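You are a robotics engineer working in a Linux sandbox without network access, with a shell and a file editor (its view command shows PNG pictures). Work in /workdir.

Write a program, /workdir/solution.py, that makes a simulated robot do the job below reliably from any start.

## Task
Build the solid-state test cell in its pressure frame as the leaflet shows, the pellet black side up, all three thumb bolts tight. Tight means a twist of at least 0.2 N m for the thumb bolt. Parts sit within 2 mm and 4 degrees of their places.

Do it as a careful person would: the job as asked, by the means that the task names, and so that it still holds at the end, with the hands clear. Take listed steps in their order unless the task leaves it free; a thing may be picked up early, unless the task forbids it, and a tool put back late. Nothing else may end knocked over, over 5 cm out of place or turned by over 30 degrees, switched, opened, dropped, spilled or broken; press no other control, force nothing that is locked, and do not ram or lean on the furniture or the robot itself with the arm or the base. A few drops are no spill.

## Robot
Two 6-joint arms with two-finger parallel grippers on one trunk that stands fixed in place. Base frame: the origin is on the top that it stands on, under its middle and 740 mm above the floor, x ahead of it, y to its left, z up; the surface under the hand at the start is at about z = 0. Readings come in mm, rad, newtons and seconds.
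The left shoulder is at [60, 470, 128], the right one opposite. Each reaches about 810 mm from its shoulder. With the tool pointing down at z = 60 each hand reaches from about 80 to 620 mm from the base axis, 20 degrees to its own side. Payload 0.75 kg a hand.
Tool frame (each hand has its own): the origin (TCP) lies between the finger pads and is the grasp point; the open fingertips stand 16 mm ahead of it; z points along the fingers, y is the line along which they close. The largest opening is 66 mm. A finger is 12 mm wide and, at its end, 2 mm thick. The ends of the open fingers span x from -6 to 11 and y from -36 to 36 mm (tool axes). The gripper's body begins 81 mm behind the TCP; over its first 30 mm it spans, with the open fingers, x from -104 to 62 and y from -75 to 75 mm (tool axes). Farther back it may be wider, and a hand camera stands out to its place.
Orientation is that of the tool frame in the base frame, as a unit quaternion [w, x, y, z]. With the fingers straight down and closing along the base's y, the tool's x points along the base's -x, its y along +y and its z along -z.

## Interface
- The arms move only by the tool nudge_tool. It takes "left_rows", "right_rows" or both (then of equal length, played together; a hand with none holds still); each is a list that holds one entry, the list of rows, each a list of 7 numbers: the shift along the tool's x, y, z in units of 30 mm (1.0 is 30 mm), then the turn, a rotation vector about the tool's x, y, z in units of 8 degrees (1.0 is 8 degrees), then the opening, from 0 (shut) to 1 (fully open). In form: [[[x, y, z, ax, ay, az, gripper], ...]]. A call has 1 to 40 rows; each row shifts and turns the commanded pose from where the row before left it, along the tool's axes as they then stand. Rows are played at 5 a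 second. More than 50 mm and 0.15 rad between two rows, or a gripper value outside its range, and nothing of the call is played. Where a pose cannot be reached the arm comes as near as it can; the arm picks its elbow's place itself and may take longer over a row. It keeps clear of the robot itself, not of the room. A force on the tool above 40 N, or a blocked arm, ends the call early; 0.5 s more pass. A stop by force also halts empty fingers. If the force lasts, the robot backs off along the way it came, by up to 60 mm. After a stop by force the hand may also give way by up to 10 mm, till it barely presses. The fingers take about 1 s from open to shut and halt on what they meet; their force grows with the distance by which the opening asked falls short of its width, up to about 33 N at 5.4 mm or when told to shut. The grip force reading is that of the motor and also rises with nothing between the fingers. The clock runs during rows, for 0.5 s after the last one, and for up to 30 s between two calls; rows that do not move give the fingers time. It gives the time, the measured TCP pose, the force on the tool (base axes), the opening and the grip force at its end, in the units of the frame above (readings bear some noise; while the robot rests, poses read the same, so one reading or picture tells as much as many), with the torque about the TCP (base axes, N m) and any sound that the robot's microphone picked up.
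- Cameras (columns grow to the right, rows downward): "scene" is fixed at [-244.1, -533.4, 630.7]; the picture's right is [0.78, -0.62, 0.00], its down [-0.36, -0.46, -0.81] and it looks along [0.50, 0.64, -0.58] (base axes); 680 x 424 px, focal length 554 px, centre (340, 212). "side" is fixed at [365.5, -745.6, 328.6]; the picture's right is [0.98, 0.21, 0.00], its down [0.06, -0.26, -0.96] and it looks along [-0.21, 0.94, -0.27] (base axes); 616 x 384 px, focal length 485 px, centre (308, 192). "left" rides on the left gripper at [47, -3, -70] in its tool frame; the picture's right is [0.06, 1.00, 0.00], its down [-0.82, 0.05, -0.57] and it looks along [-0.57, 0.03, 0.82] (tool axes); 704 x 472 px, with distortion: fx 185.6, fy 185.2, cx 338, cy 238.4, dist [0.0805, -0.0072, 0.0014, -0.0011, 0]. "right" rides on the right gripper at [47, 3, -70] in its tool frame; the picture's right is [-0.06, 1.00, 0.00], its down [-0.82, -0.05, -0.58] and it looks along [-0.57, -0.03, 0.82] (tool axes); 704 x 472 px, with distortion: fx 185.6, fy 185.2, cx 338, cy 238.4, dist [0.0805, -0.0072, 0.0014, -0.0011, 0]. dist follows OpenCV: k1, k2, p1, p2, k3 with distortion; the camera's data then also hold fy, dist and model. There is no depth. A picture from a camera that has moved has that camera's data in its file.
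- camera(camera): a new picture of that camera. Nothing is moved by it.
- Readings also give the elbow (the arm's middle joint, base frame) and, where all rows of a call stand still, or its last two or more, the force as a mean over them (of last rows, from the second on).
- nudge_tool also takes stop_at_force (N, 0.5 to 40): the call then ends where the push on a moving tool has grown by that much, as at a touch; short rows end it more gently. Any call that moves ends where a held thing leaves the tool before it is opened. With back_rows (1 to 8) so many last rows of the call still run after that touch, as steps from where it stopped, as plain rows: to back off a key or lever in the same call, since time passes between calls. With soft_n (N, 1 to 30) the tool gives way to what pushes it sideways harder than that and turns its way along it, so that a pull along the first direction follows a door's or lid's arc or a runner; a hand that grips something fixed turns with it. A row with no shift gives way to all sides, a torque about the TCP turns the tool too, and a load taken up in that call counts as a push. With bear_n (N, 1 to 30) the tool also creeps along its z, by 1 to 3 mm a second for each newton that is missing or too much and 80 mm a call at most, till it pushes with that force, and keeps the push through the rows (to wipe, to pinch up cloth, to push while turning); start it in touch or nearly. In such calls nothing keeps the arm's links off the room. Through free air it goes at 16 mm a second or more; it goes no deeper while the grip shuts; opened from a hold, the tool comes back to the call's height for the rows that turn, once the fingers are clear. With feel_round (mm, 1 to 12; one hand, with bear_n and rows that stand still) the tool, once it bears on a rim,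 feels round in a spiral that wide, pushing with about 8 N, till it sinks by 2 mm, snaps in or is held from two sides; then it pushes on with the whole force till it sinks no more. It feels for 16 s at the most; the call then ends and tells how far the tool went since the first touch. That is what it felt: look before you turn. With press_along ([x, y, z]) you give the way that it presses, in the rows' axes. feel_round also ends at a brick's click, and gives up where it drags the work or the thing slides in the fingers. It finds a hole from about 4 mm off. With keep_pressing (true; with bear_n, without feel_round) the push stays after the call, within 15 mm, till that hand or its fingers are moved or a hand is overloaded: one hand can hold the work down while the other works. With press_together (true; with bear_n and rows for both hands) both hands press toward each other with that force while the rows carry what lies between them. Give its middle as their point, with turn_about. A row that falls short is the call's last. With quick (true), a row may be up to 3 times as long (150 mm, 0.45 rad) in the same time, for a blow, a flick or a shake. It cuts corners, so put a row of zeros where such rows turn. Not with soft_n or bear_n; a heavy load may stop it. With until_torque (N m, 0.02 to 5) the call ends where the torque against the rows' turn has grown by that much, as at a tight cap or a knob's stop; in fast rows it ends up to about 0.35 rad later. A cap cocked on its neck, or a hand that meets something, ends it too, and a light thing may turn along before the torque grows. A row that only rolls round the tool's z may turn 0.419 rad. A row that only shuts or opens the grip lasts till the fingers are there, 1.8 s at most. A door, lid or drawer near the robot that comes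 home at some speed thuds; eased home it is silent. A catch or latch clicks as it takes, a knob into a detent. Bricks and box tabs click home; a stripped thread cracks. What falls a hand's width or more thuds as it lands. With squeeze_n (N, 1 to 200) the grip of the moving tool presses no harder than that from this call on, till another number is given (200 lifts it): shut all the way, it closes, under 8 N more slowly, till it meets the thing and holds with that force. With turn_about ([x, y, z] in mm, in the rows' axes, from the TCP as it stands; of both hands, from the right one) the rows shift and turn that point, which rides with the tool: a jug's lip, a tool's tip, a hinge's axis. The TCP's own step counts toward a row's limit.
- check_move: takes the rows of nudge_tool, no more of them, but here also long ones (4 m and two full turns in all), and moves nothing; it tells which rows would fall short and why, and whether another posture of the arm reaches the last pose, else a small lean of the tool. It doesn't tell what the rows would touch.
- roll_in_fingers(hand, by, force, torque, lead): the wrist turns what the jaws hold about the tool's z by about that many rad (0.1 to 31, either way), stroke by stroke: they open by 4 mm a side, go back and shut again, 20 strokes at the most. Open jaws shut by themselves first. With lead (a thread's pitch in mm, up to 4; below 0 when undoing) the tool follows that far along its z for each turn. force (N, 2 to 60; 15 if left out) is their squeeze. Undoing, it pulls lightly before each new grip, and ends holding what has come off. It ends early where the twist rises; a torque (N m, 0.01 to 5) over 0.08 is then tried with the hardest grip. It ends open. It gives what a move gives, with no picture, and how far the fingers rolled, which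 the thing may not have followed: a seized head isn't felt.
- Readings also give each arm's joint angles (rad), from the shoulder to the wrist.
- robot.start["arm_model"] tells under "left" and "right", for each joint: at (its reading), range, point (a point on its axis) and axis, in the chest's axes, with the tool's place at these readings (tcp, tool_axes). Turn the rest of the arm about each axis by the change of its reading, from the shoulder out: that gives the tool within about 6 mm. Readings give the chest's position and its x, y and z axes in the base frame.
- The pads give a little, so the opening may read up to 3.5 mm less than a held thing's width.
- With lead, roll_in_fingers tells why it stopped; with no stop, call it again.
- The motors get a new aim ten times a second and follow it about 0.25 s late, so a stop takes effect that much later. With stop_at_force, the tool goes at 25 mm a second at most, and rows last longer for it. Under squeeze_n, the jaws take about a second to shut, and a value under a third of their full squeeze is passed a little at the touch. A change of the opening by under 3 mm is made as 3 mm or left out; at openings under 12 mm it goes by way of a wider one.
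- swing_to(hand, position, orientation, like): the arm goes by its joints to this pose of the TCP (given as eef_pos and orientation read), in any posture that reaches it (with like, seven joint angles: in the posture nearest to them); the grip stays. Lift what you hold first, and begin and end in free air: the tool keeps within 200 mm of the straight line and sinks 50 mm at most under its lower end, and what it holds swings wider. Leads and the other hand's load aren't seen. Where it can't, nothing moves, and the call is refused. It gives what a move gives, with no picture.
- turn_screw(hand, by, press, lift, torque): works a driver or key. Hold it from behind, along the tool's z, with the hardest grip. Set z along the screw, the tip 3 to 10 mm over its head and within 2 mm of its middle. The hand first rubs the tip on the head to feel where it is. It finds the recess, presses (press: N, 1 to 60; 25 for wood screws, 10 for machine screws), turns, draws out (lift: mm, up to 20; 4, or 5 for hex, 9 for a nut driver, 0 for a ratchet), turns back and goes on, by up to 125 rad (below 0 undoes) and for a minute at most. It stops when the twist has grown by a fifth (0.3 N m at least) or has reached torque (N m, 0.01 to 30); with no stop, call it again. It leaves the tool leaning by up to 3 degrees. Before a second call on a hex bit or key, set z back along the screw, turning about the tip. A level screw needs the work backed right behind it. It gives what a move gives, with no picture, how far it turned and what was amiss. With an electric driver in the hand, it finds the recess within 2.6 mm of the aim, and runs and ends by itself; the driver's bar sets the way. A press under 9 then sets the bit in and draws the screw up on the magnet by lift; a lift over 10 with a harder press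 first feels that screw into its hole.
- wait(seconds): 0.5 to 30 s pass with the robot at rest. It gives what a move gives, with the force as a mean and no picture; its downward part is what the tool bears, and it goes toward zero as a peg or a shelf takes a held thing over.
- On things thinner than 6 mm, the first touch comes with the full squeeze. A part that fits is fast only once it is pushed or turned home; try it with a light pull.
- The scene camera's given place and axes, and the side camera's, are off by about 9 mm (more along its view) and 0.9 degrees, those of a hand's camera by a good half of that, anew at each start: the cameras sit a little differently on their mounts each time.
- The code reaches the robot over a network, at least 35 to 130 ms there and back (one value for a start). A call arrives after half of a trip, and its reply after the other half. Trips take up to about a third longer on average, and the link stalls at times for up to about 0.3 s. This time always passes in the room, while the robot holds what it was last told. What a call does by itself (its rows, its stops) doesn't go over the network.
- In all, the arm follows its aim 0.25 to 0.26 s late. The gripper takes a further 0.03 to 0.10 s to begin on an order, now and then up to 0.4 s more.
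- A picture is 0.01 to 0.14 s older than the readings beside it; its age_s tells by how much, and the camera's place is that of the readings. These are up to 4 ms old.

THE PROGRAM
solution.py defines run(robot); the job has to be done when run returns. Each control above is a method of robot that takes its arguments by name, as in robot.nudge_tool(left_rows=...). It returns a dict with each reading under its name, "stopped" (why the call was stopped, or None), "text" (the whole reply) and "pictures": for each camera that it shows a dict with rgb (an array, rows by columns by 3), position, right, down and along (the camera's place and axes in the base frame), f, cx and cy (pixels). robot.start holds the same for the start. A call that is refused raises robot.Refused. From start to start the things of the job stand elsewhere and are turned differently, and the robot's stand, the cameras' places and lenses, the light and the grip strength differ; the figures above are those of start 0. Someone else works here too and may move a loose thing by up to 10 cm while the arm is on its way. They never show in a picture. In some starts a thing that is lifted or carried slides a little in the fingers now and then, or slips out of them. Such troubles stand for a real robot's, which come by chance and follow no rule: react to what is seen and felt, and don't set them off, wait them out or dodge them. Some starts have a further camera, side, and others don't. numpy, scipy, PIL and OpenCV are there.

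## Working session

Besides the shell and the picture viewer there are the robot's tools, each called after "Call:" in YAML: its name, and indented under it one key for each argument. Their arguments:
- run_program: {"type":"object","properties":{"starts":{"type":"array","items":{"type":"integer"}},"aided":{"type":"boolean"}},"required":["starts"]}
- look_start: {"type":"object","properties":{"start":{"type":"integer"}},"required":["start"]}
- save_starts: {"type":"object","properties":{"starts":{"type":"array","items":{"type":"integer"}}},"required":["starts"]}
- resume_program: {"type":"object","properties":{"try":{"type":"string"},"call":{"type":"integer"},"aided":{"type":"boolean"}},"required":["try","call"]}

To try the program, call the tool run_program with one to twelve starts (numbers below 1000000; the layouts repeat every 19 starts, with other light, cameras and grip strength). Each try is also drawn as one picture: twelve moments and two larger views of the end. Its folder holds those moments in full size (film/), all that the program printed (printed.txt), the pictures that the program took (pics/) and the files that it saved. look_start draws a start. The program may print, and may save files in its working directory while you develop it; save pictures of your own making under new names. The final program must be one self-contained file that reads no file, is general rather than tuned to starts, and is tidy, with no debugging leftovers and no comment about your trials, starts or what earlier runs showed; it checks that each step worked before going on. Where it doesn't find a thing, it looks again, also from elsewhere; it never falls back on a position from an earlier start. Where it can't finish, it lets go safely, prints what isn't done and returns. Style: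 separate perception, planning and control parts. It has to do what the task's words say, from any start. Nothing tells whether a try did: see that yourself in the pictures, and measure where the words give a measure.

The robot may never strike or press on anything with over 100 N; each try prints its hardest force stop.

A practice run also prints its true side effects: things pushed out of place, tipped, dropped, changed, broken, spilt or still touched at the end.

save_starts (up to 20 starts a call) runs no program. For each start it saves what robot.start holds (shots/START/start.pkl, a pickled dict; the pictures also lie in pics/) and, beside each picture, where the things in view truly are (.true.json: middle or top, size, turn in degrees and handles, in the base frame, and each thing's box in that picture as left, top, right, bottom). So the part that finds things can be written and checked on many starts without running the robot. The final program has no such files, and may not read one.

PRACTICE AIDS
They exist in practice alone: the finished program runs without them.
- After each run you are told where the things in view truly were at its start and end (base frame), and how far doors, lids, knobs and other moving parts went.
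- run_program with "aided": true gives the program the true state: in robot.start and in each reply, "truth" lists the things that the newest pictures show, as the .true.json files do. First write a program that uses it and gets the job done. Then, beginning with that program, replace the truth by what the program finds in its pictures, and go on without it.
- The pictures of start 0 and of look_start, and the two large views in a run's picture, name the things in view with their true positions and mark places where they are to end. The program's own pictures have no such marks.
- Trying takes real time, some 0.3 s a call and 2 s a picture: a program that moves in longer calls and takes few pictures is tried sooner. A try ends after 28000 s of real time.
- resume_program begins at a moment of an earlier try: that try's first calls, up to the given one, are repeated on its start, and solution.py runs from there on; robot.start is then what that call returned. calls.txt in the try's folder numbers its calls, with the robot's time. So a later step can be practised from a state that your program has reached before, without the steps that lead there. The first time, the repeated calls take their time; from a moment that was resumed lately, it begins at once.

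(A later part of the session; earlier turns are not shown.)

View /workdir/tmp/a.png

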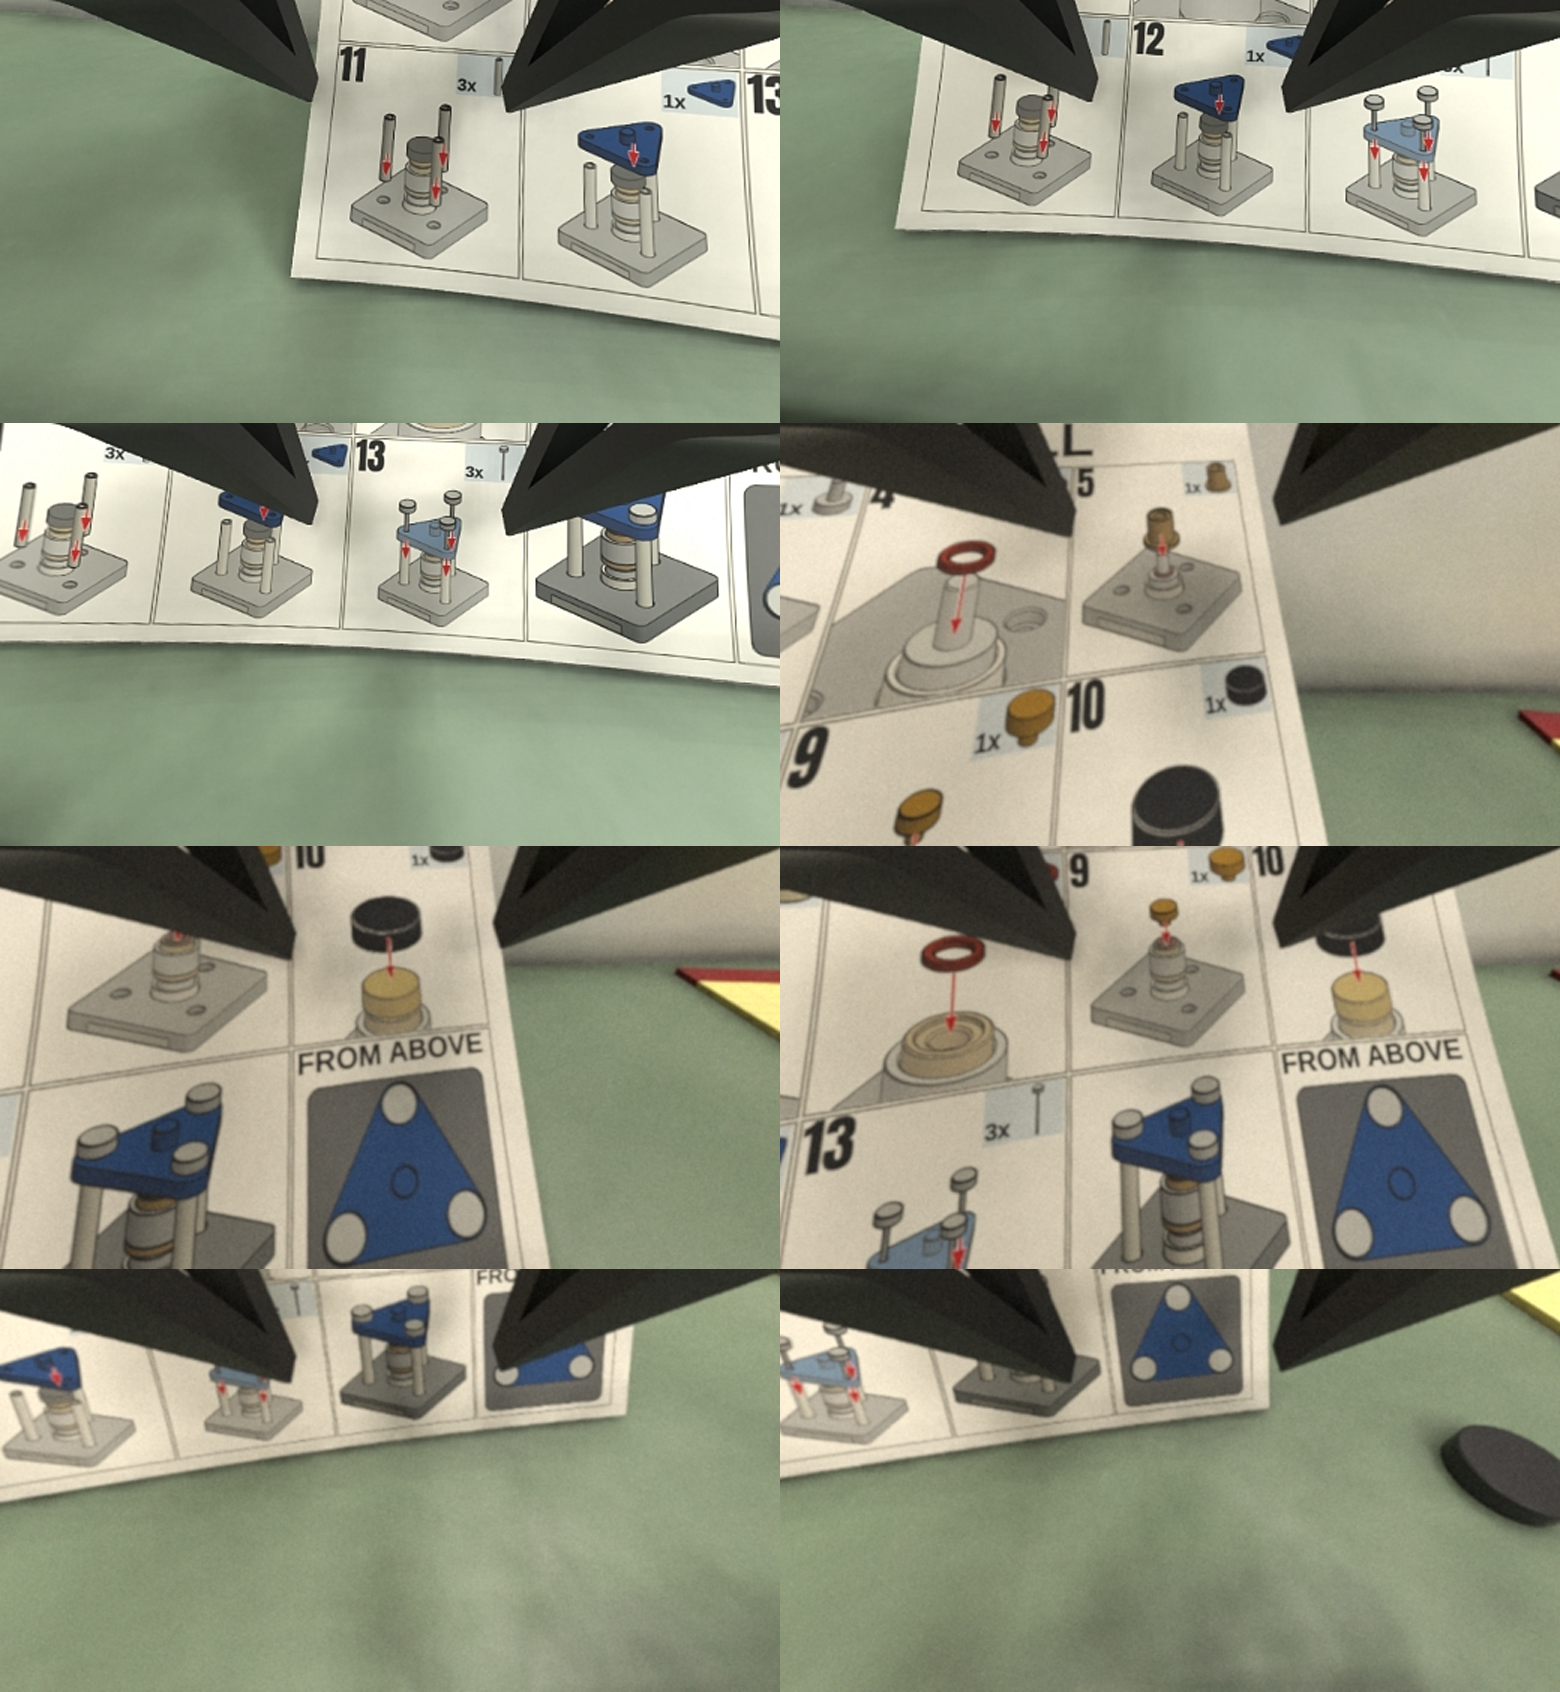

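```bash
cd /workdir; cat > dev/base_lib.py <<'EOF'
import numpy as np, pickle, time
from scipy.spatial.transform import Rotation as Rot
def quat(R):
    q=Rot.from_matrix(R).as_quat(); return [float(q[3]),float(q[0]),float(q[1]),float(q[2])]
def Rq(q): return Rot.from_quat([q[1],q[2],q[3],q[0]]).as_matrix()
def rv(v): return Rot.from_rotvec(v).as_matrix()
def logR(R): return Rot.from_matrix(R).as_rotvec()
DOWN=np.diag([-1.,1,-1])
def down(yaw,tilt=0): return rv([0,0,np.radians(yaw)])@rv([0,-np.radians(tilt),0])@DOWN
IDX=[0,1,3,4,5,6]
class Kin:
    def __init__(s,m):
        s.at=np.array(m['at'])[IDX]; s.pt=np.array(m['point'])[IDX]+[0,0,128.]
        a=np.array(m['axis'])[IDX]; s.ax=a/np.linalg.norm(a,axis=1,keepdims=True)
        s.p=np.array(m['tcp'])+[0,0,128.]; s.R=Rot.from_matrix(np.array(m['tool_axes']).T).as_matrix()
        s.rng=np.array(m['range'])[IDX]
    def fk(s,q,jac=False):
        R=np.eye(3);t=np.zeros(3);A=[];P=[]
        for i in range(6):
            A.append(R@s.ax[i]);P.append(R@s.pt[i]+t)
            Ri=rv(s.ax[i]*(q[i]-s.at[i])); t=t+R@(s.pt[i]-Ri@s.pt[i]); R=R@Ri
        p=R@s.p+t
        if jac:
            A=np.array(A);P=np.array(P)
            return p,R@s.R,np.vstack([np.cross(A,p-P).T,A.T])
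        return p,R@s.R
    def ik(s,p,R,q):
        q=np.array(q,float)
        for it in range(60):
            p1,R1,J=s.fk(q,True)
            e=np.r_[p-p1,200*logR(R@R1.T)]; J=J*np.array([1,1,1,200,200,200])[:,None]
            if np.abs(e).max()<1e-4: break
            d=np.linalg.solve(J.T@J+np.eye(6)*1.,J.T@e); q+=d*min(1,0.4/np.abs(d).max())
        return q
class Rig:
    def __init__(s,robot):
        s.robot=robot; s.log=[]; s.last=robot.start
        s.kin={h:Kin(robot.start['arm_model'][h]) for h in('left','right')}
        s.cmd={}; s.grip={'left':1.,'right':1.}
        s.log.append(dict(call='start',r=robot.start))
    def call(s,name,tag=None,**kw):
        t=time.time()
        r=getattr(s.robot,name)(**kw)
        if 'left_eef_pos' in r: s.last=r
        s.log.append(dict(call=name,kw=kw,r=r,tag=tag,cmd={h:(v[0].copy(),v[1].copy()) for h,v in s.cmd.items()},wall=time.time()-t))
        return r
    def pose(s,h): return np.array(s.last[h+'_eef_pos']),Rq(s.last[h+'_orientation'])
    def q(s,h): return np.array(s.last[h+'_joint angles'])[IDX]
    def swing(s,h,p,R,tag=None):
        s.cmd[h]=(np.array(p,float),R.copy())
        return s.call('swing_to',tag,hand=h,position=[float(a) for a in p],orientation=quat(R))
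    def rows(s,h,poses,grip=None):
        p0,R0=s.cmd[h]; out=[]
        if grip is not None: s.grip[h]=grip
        for p,R in poses:
            out.append([float(a) for a in np.r_[R0.T@(p-p0)/30,logR(R0.T@R)/np.radians(8),s.grip[h]]]); p0,R0=np.array(p,float),R
        s.cmd[h]=(p0,R0)
        return out
    def line(s,h,p,R=None,step=30,n=None,hold=0,grip=None,tag=None,**kw):
        p0,R0=s.cmd[h]; p=np.array(p,float); R=R0 if R is None else R
        w=logR(R0.T@R)
        n=n or int(max(1,np.ceil(np.linalg.norm(p-p0)/step),np.ceil(np.linalg.norm(w)/0.14)))
        poses=[(p0+(p-p0)*k/n,R0@rv(w*k/n)) for k in range(1,n+1)]+[(p,R)]*hold
        return s.call('nudge_tool',tag,**{h+'_rows':[s.rows(h,poses,grip)]},**kw)
    def save(s,name='log.pkl'): pickle.dump(s.log,open(name,'wb'))
EOF
cat > dev/e1.py <<'EOF'
def run(robot):
    g=Rig(robot); h='left'
    g.swing('right',[250,-350,280],down(30))
    p0=np.array([244,105,130.])
    r=g.swing(h,p0,down(-60))
    print(r.keys(), r['text'])
    for k in range(3):
        r=g.line(h,p0,tag='zero'); print(r[h+'_eef_pos'],r['time_s'],list(r['pictures'].keys()),g.log[-1]['wall'])
    print(r['text'])
    for k in range(3):
        r=g.call('wait',seconds=5); print(r[h+'_eef_pos'],r['time_s'],g.log[-1]['wall'])
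    for ax in range(3):
        for d in list(range(2,21,2))+list(range(18,-21,-2))+list(range(-18,1,2)):
            p=p0.copy();p[ax]+=d
            r=g.line(h,p,tag=f'ax{ax}')
            print(ax,d,(np.array(r[h+'_eef_pos'])-p0).round(1),r[h+'_force'],r[h+'_joint angles'],round(g.log[-1]['wall'],2))
    g.save()
EOF
cat dev/base_lib.py dev/e1.py > solution.py
```

```text
(no output)
```

Call:
run_program:
  starts: [0]

```text
start 0: the program ran to its end; ended at 114 s after 128 calls; force stops 0; side effects: none; picture: runs/004_start0/film.png
truly, at the start (base frame, mm): pressure frame base middle [244.0, 105.0, 11.0], turned 1.0 degrees; white insulator cup middle [195.0, 322.0, 7.0], turned -180.0 degrees; steel piston middle [198.0, 261.0, 19.0], turned 146.0 degrees; seal ring middle [324.0, 256.0, 24.0], turned -91.0 degrees; cell body middle [-5.0, 295.0, 19.0], turned 170.0 degrees; steel jacket middle [136.0, -28.0, 12.0], turned 67.0 degrees; cell pellet middle [325.0, 300.0, 25.0], turned -91.0 degrees; seal ring middle [323.0, 210.0, 24.0], turned -91.0 degrees; brass piston middle [318.0, 545.0, 12.0], turned -144.0 degrees; black insulator cap middle [391.0, -222.0, 7.0], turned -67.0 degrees; pressure plate middle [111.0, -152.0, 14.0], turned -51.0 degrees; spacer sleeve middle [252.0, -25.0, 54.0], turned -87.0 degrees; spacer sleeve middle [255.0, -77.0, 54.0], turned -87.0 degrees; spacer sleeve middle [258.0, -129.0, 54.0], turned -87.0 degrees; thumb bolt middle [299.0, -23.0, 63.0], turned -87.0 degrees; thumb bolt middle [304.0, -76.0, 63.0], turned -87.0 degrees
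truly, at the end (base frame, mm): pressure frame base middle [244.0, 105.0, 11.0], turned 1.0 degrees; white insulator cup middle [195.0, 322.0, 7.0], turned -180.0 degrees; steel piston middle [198.0, 261.0, 19.0], turned 146.0 degrees; seal ring middle [324.0, 256.0, 24.0], turned -91.0 degrees; cell body middle [-5.0, 295.0, 19.0], turned 170.0 degrees; steel jacket middle [136.0, -28.0, 12.0], turned 67.0 degrees; cell pellet middle [325.0, 300.0, 25.0], turned -91.0 degrees; seal ring middle [323.0, 210.0, 24.0], turned -91.0 degrees; brass piston middle [318.0, 545.0, 12.0], turned -144.0 degrees; black insulator cap middle [391.0, -222.0, 7.0], turned -67.0 degrees; pressure plate middle [111.0, -152.0, 14.0], turned -51.0 degrees; spacer sleeve middle [252.0, -25.0, 54.0], turned -87.0 degrees; spacer sleeve middle [255.0, -77.0, 54.0], turned -87.0 degrees; spacer sleeve middle [258.0, -129.0, 54.0], turned -87.0 degrees; thumb bolt middle [299.0, -23.0, 63.0], turned -87.0 degrees; thumb bolt middle [304.0, -76.0, 63.0], turned -87.0 degrees
8, 0.3] [1.108, 0.216, 0.0, 1.609, 0.002, 1.34, 0.059] 0.91
2 10 [-1.6 -0.5  2.7] [0.5, -0.6, 0.3] [1.108, 0.216, 0.0, 1.611, 0.002, 1.335, 0.058] 0.94
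2 8 [-1.6 -0.7  1.4] [1.7, -1.3, 0.1] [1.108, 0.215, 0.0, 1.616, 0.002, 1.328, 0.058] 1.09
2 6 [-1.8  0.  -0.8] [0.1, -2.2, 1.2] [1.107, 0.215, 0.0, 1.623, 0.002, 1.321, 0.058] 0.88
2 4 [-1.5 -0.5 -1.3] [1.0, -0.5, 1.1] [1.107, 0.215, 0.0, 1.625, 0.002, 1.316, 0.058] 0.92
2 2 [-1.6 -0.5 -2.7] [0.7, -1.9, 0.6] [1.107, 0.215, 0.0, 1.63, 0.002, 1.309, 0.058] 1.63
2 0 [-1.7 -0.1 -4.6] [0.4, 0.2, 0.2] [1.107, 0.215, 0.0, 1.637, 0.002, 1.302, 0.058] 1.13
2 -2 [-1.5 -0.7 -4.8] [-0.7, -1.3, 0.4] [1.107, 0.216, 0.0, 1.637, 0.002, 1.297, 0.058] 1.08
2 -4 [-1.7 -0.3 -7. ] [0.2, 0.1, 1.6] [1.107, 0.216, 0.0, 1.644, 0.002, 1.29, 0.058] 0.93
2 -6 [-1.6 -0.3 -8.3] [-0.3, -0.9, 1.0] [1.107, 0.216, 0.0, 1.649, 0.002, 1.285, 0.058] 0.99
2 -8 [ -1.8   0.1 -10.1] [0.3, -0.5, 1.2] [1.107, 0.216, 0.0, 1.653, 0.002, 1.279, 0.058] 1.05
2 -10 [ -1.4  -0.1 -12.4] [-0.2, -1.7, 2.0] [1.107, 0.222, 0.0, 1.656, 0.002, 1.272, 0.058] 1.12
2 -12 [ -1.4  -0.2 -14.1] [0.3, -0.8, 1.5] [1.107, 0.222, 0.0, 1.662, 0.002, 1.267, 0.058] 1.68
2 -14 [ -1.7  -0.1 -16.3] [0.7, -0.5, 1.3] [1.107, 0.223, 0.0, 1.667, 0.002, 1.258, 0.058] 1.0
2 -16 [ -1.5   0.1 -19.1] [-1.0, -1.3, 0.9] [1.107, 0.225, 0.0, 1.672, 0.002, 1.251, 0.058] 1.02
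2 -18 [ -1.4   0.  -20.8] [0.3, -1.0, 0.3] [1.107, 0.229, 0.0, 1.674, 0.002, 1.248, 0.058] 0.9
2 -20 [ -1.6   0.3 -22.3] [1.0, -0.4, 1.0] [1.107, 0.23, 0.0, 1.679, 0.002, 1.241, 0.058] 1.03
2 -18 [ -1.7   0.7 -22.5] [0.0, 0.8, 1.1] [1.107, 0.23, 0.0, 1.679, 0.002, 1.243, 0.058] 1.19
2 -16 [ -2.1   1.6 -23. ] [0.1, 1.2, 0.3] [1.107, 0.23, 0.0, 1.679, 0.002, 1.248, 0.058] 1.19
2 -14 [ -2.7   2.6 -22.8] [-0.5, -0.1, -0.6] [1.107, 0.23, 0.0, 1.679, 0.002, 1.253, 0.058] 1.25
2 -12 [ -3.2   3.6 -22.6] [0.1, 1.2, -0.3] [1.107, 0.23, 0.0, 1.679, 0.002, 1.26, 0.058] 1.78
2 -10 [ -3.3   4.2 -22.1] [-1.2, 2.2, -1.7] [1.107, 0.23, 0.0, 1.677, 0.002, 1.267, 0.058] 1.24
2 -8 [ -3.5   4.5 -20.5] [0.0, 0.8, -0.2] [1.105, 0.23, 0.0, 1.672, 0.002, 1.274, 0.058] 1.12
2 -6 [ -3.6   4.5 -19.5] [-1.6, 0.9, -1.6] [1.105, 0.23, 0.0, 1.669, 0.002, 1.279, 0.058] 1.27
2 -4 [ -3.1   4.3 -17.9] [-1.2, 1.0, -1.0] [1.105, 0.23, 0.0, 1.663, 0.002, 1.285, 0.058] 1.31
2 -2 [ -3.1   4.1 -16.4] [-0.3, 0.7, -0.3] [1.105, 0.229, 0.0, 1.658, 0.002, 1.293, 0.058] 1.2
2 0 [ -3.4   4.8 -15.7] [-0.2, 0.0, -1.0] [1.105, 0.229, 0.0, 1.656, 0.002, 1.299, 0.058] 1.25
```

```bash
cd /workdir; d=$(ls -d runs/*/ | tail -1); cat $d/printed.txt | cut -c1-400 | head -120
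```

```text
dict_keys(['stopped', 'text', 'time_s', 'left_eef_pos', 'left_orientation', 'left_force', 'left_moment', 'left_opening', 'left_finger_force', 'left_joint angles', 'left_elbow', 'right_eef_pos', 'right_orientation', 'right_force', 'right_moment', 'right_opening', 'right_finger_force', 'right_joint angles', 'right_elbow', 'chest position', 'chest axes', 'pictures']) time_s: 3.1
left_eef_pos: [244.0, 105.6, 128.0]
left_orientation: [-0.003, 0.495, 0.869, 0.003]
left_force: [-0.8, -0.5, 0.8]
left_moment: [0.0, 0.04, 0.01]
left_opening: 66.1
left_finger_force: 0.1
left_joint angles: [1.105, 0.211, 0.0, 1.634, -0.002, 1.306, 0.066]
left_elbow: [114.0, 362.0, 409.0]
right_eef_pos: [251.0, -348.8, 276.6]
right_orientation: [-0.008, -0.257, 0.966, -0.002]
right_force: [1.2, 1.2, 1.4]
right_moment: [-0.04, -0.02, -0.01]
right_opening: 66.1
right_finger_force: 0.1
right_joint angles: [0.565, -0.415, 0.0, 1.819, 0.0, 1.754, 0.044]
right_elbow: [4.1, -505.9, 426.9]
chest position: [0.0, 0.1, 128.0]
chest axes: [[1.0, 0.0, 0.0], [0.0, 1.0, 0.0], [0.0, 0.0, 1.0]]
[244.1, 105.6, 127.7] 3.9 [] 0.6371200084686279
[244.1, 105.7, 127.5] 4.7 [] 0.7019948959350586
[243.8, 105.5, 127.4] 5.5 [] 0.6573247909545898
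time_s: 5.5
left_eef_pos: [243.8, 105.5, 127.4]
left_orientation: [-0.003, 0.496, 0.868, 0.004]
left_force: [-0.5, -0.2, 1.1]
left_mean force: [0.39, -0.35, 0.88]
left_moment: [0.04, 0.02, 0.02]
left_opening: 66.1
left_finger_force: 0.1
left_joint angles: [1.105, 0.213, 0.0, 1.635, -0.002, 1.306, 0.066]
left_elbow: [115.1, 362.0, 409.0]
right_eef_pos: [250.9, -349.0, 276.4]
right_orientation: [-0.008, -0.257, 0.966, -0.002]
right_force: [1.0, 1.8, 0.8]
right_mean force: [0.67, 1.14, 1.62]
right_moment: [-0.04, -0.03, -0.04]
right_opening: 66.1
right_finger_force: 0.0
right_joint angles: [0.565, -0.415, 0.0, 1.82, 0.0, 1.754, 0.044]
right_elbow: [4.1, -505.9, 426.9]
left joints allow a turn about the tool's z of: [2.967, -2.967]
chest position: [0.0, 0.1, 128.0]
chest axes: [[1.0, 0.0, 0.0], [0.0, 1.0, 0.0], [0.0, 0.0, 1.0]]
[243.3, 105.9, 126.2] 11.0 4.175167560577393
[243.5, 106.1, 125.3] 16.6 3.888014078140259
[243.2, 106.5, 124.8] 22.1 4.027395725250244
0 2 [-0.8  1.5 -5.3] [-0.1, 0.3, 0.9] [1.103, 0.215, 0.0, 1.641, 0.0, 1.302, 0.054] 1.2
0 4 [ 0.8  2.2 -6. ] [-0.3, 1.2, -0.1] [1.1, 0.216, 0.0, 1.641, 0.0, 1.302, 0.051] 0.81
0 6 [ 1.4  2.8 -6.9] [-1.6, 2.6, -1.1] [1.098, 0.218, 0.0, 1.639, 0.0, 1.302, 0.047] 0.62
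0 8 [ 3.2  2.9 -7.4] [-2.2, 2.3, -0.5] [1.093, 0.222, 0.0, 1.637, 0.0, 1.306, 0.042] 0.63
0 10 [ 4.7  3.6 -8.2] [-1.6, 2.3, -0.5] [1.089, 0.225, 0.0, 1.634, 0.0, 1.306, 0.038] 0.6
0 12 [ 7.7  3.5 -7.8] [-1.6, 1.9, -0.6] [1.082, 0.229, 0.0, 1.628, 0.0, 1.307, 0.033] 0.59
0 14 [ 9.   3.3 -7.6] [-0.4, 2.8, 0.0] [1.08, 0.23, 0.0, 1.627, 0.0, 1.309, 0.03] 0.58
0 16 [11.5  2.9 -7.5] [-2.2, 3.6, -0.5] [1.075, 0.236, 0.0, 1.618, 0.0, 1.311, 0.026] 1.13
0 18 [13.6  3.4 -7.4] [-1.1, 1.7, -0.2] [1.07, 0.237, 0.0, 1.614, 0.0, 1.312, 0.021] 0.56
0 20 [15.3  3.4 -7.7] [-2.0, 2.3, 0.0] [1.066, 0.241, 0.0, 1.611, 0.0, 1.312, 0.017] 0.56
0 18 [15.5  3.3 -7.6] [-1.0, 1.5, -0.3] [1.066, 0.241, 0.0, 1.611, 0.0, 1.312, 0.017] 0.58
0 16 [15.6  3.2 -7.6] [-0.6, 0.4, 0.1] [1.066, 0.241, 0.0, 1.611, 0.0, 1.312, 0.017] 0.66
0 14 [15.6  3.1 -7.6] [0.6, -0.5, -0.2] [1.066, 0.241, 0.0, 1.611, 0.002, 1.312, 0.019] 0.73
0 12 [14.   1.8 -7.9] [0.9, -2.1, 1.0] [1.072, 0.241, 0.0, 1.611, 0.002, 1.311, 0.026] 0.62
0 10 [13.   1.8 -8.3] [1.0, -1.9, 0.4] [1.073, 0.241, 0.0, 1.613, 0.002, 1.309, 0.028] 1.21
0 8 [ 10.5   2.3 -10.6] [1.5, -2.5, 0.9] [1.079, 0.241, 0.0, 1.621, 0.002, 1.306, 0.033] 0.66
0 6 [  8.5   1.9 -11. ] [1.5, -2.3, -0.1] [1.082, 0.241, 0.0, 1.623, 0.002, 1.306, 0.037] 0.64
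0 4 [  6.5   1.4 -11.5] [2.2, -2.3, 0.5] [1.087, 0.241, 0.0, 1.625, 0.002, 1.306, 0.042] 0.61
0 2 [  4.1   1.6 -11.9] [2.3, -2.4, 0.2] [1.093, 0.236, 0.0, 1.632, 0.002, 1.304, 0.047] 0.55
0 0 [  2.7   1.5 -11.4] [3.2, -2.2, 0.3] [1.096, 0.234, 0.0, 1.634, 0.002, 1.304, 0.051] 0.58
0 -2 [  0.7   1.9 -11.1] [1.6, -2.6, 0.5] [1.1, 0.23, 0.0, 1.639, 0.002, 1.302, 0.056] 0.63
0 -4 [ -1.5   2.1 -11.4] [1.6, -3.6, 0.3] [1.105, 0.227, 0.0, 1.644, 0.002, 1.3, 0.059] 1.15
0 -6 [ -3.5   1.4 -12. ] [2.1, -2.9, 0.0] [1.11, 0.225, 0.0, 1.648, 0.002, 1.299, 0.065] 0.61
0 -8 [ -5.    1.2 -11.3] [1.8, -2.3, 0.3] [1.114, 0.223, 0.0, 1.649, 0.002, 1.299, 0.066] 0.58
0 -10 [ -7.9   1.8 -11.1] [2.0, -2.5, -0.3] [1.119, 0.218, 0.0, 1.656, 0.002, 1.297, 0.072] 0.66
0 -12 [ -9.2   1.6 -11.6] [1.7, -2.5, 0.3] [1.122, 0.216, 0.0, 1.658, 0.002, 1.295, 0.075] 0.59
0 -14 [-11.7   1.9 -11.1] [2.1, -2.7, 0.3] [1.127, 0.213, 0.0, 1.663, 0.002, 1.293, 0.082] 0.66
0 -16 [-13.    2.  -11.1] [1.4, -3.0, -0.5] [1.131, 0.209, 0.0, 1.669, 0.002, 1.292, 0.086] 0.63
0 -18 [-15.2   1.9 -11.3] [2.5, -3.1, 0.6] [1.134, 0.208, 0.0, 1.672, 0.002, 1.292, 0.089] 1.32
0 -20 [-17.2   2.  -10.4] [1.5, -3.3, 0.4] [1.14, 0.202, 0.0, 1.674, 0.002, 1.29, 0.094] 0.78
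0 -18 [-17.3   2.1 -10.4] [0.9, -1.6, 0.0] [1.14, 0.202, 0.0, 1.676, 0.002, 1.29, 0.094] 0.72
0 -16 [-17.3   2.1 -10.4] [0.2, -1.2, -0.7] [1.14, 0.202, 0.0, 1.676, 0.002, 1.292, 0.094] 0.69
0 -14 [-17.4   2.4 -10.3] [-0.9, -0.6, -0.2] [1.14, 0.202, 0.0, 1.676, 0.002, 1.293, 0.091] 0.9
0 -12 [-16.2   2.8 -10.4] [-0.8, 0.8, 0.2] [1.136, 0.202, 0.0, 1.674, 0.002, 1.293, 0.087] 1.13
0 -10 [-14.5   3.2 -10. ] [-1.2, 1.7, -1.2] [1.131, 0.202, 0.0, 1.674, 0.002, 1.293, 0.082] 1.03
0 -8 [-12.3   3.6  -9. ] [-1.4, 2.4, -1.3] [1.127, 0.202, 0.0, 1.67, 0.002, 1.295, 0.077] 1.81
0 -6 [-10.2   3.7  -8.2] [-1.3, 2.7, -1.3] [1.122, 0.202, 0.0, 1.667, 0.002, 1.295, 0.072] 1.07
0 -4 [-8.3  3.7 -7.4] [-1.3, 2.0, -0.3] [1.119, 0.204, 0.0, 1.663, 0.002, 1.297, 0.068] 0.9
0 -2 [-6.6  3.7 -7.6] [-1.5, 1.6, -0.8] [1.114, 0.206, 0.0, 1.66, 0.002, 1.297, 0.063] 1.07
0 0 [-4.9  4.1 -7.6] [-1.7, 2.9, -0.6] [1.11, 0.209, 0.0, 1.658, 0.002, 1.299, 0.059] 1.0
1 2 [-3.9  3.4 -7.4] [0.5, 0.8, -0.1] [1.108, 0.209, 0.0, 1.653, 0.002, 1.299, 0.058] 1.01
1 4 [-2.4  4.2 -7.3] [0.3, -1.6, 0.8] [1.103, 0.209, 0.0, 1.655, 0.002, 1.299, 0.054] 1.11
1 6 [-2.2  5.7 -8.6] [1.1, -2.8, 0.7] [1.101, 0.209, 0.0, 1.658, 0.002, 1.297, 0.052] 1.59
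1 8 [ -2.1   6.9 -10.6] [1.3, -2.3, -0.2] [1.1, 0.209, 0.0, 1.665, 0.002, 1.293, 0.051] 0.91
1 10 [ -1.6   9.3 -10.8] [2.1, -4.1, 0.0] [1.096, 0.204, 0.0, 1.674, 0.002, 1.292, 0.047] 0.88
1 12 [ -1.6  11.1 -11.1] [1.5, -3.5, 0.2] [1.094, 0.201, 0.0, 1.681, 0.002, 1.29, 0.044] 0.97
1 14 [ -2.6  13.4 -11.1] [1.3, -2.9, 0.3] [1.094, 0.192, 0.0, 1.691, 0.002, 1.286, 0.044] 0.87
1 16 [ -2.6  14.8 -10.9] [1.6, -3.5, 0.9] [1.093, 0.188, 0.0, 1.696, 0.002, 1.285, 0.042] 0.87
1 18 [ -1.8  17.3 -10.3] [1.4, -3.8, 0.3] [1.087, 0.182, 0.0, 1.703, 0.002, 1.283, 0.037] 0.89
1 20 [ -2.4  19.3 -10.5] [1.8, -2.7, 0.3] [1.086, 0.176, 0.0, 1.712, 0.002, 1.281, 0.035] 1.62
1 18 [ -2.5  19.6 -10.5] [0.8, -0.9, -0.7] [1.086, 0.176, 0.0, 1.714, 0.002, 1.281, 0.035] 0.92
1 16 [ -2.6  19.7 -10.6] [-0.9, 1.5, -1.4] [1.086, 0.176, 0.0, 1.714, 0.002, 1.283, 0.035] 0.94
1 14 [-1.8 18.8 -9. ] [-1.4, 0.9, -1.6] [1.086, 0.176, 0.0, 1.709, 0.002, 1.285, 0.035] 0.8
1 12 [-1.1 17.3 -7.2] [-1.4, 2.8, -0.4] [1.086, 0.176, 0.0, 1.702, 0.002, 1.286, 0.037] 0.95
1 10 [-0.3 15.2 -6.8] [-0.6, 2.9, -0.6] [1.086, 0.182, 0.0, 1.691, 0.002, 1.29, 0.038] 1.08
1 8 [ 0.1 13.4 -7.4] [-1.2, 2.1, -0.5] [1.087, 0.188, 0.0, 1.684, 0.002, 1.29, 0.042] 0.9
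1 6 [ 0.  11.8 -7.1] [-1.2, 3.1, -0.3] [1.089, 0.194, 0.0, 1.677, 0.002, 1.293, 0.044] 1.45
1 4 [ 0.3  9.2 -7.2] [-0.9, 3.8, -0.8] [1.093, 0.201, 0.0, 1.669, 0.002, 1.295, 0.047] 0.99
1 2 [ 0.3  7.5 -7.5] [-1.0, 3.1, -0.8] [1.094, 0.206, 0.0, 1.66, 0.002, 1.297, 0.049] 1.13
1 0 [-0.5  6.2 -7.1] [-1.7, 2.6, -1.2] [1.096, 0.208, 0.0, 1.656, 0.002, 1.3, 0.051] 1.01
1 -2 [ 0.5  3.7 -7.3] [-0.4, 1.9, -0.6] [1.098, 0.216, 0.0, 1.644, 0.002, 1.304, 0.052] 0.92
1 -4 [ 0.3  1.9 -7.6] [-1.1, 2.5, -0.5] [1.1, 0.222, 0.0, 1.637, 0.002, 1.306, 0.056] 0.96
1 -6 [ 0.5  0.2 -7.4] [-0.8, 1.8, -1.9] [1.101, 0.227, 0.0, 1.63, 0.002, 1.307, 0.058] 0.99
1 -8 [ 0.2 -2.4 -7.9] [-1.1, 2.7, 0.0] [1.105, 0.234, 0.0, 1.621, 0.002, 1.309, 0.059] 1.58
1 -10 [ 0.3 -4.2 -7.5] [-1.0, 2.6, -1.0] [1.107, 0.239, 0.0, 1.613, 0.002, 1.312, 0.061] 1.01
1 -12 [ 0.7 -5.8 -8. ] [-0.7, 3.1, -0.7] [1.108, 0.244, 0.0, 1.606, 0.002, 1.312, 0.063] 1.02
1 -14 [ 0.6 -8.1 -7.8] [-0.4, 3.2, -0.9] [1.11, 0.25, 0.0, 1.599, 0.002, 1.316, 0.065] 0.98
1 -16 [ 0.4 -9.8 -7.7] [-0.9, 2.5, 0.2] [1.114, 0.255, 0.0, 1.59, 0.002, 1.319, 0.066] 1.09
1 -18 [  0.4 -12.1  -7.9] [-1.7, 2.3, -0.6] [1.115, 0.262, 0.0, 1.581, 0.002, 1.321, 0.068] 1.0
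1 -20 [  0.3 -13.8  -7.7] [-0.5, 3.4, -1.0] [1.117, 0.265, 0.0, 1.574, 0.002, 1.323, 0.072] 1.1
1 -18 [  0.4 -14.   -7.6] [-0.3, 0.5, -0.1] [1.117, 0.267, 0.0, 1.574, 0.002, 1.323, 0.072] 1.54
1 -16 [  0.5 -14.3  -7.7] [0.4, -1.2, 0.5] [1.117, 0.267, 0.0, 1.574, 0.002, 1.321, 0.072] 0.9
1 -14 [  0.1 -13.4  -9.1] [2.1, -2.5, 0.1] [1.117, 0.267, 0.0, 1.578, 0.002, 1.319, 0.072] 1.02
```

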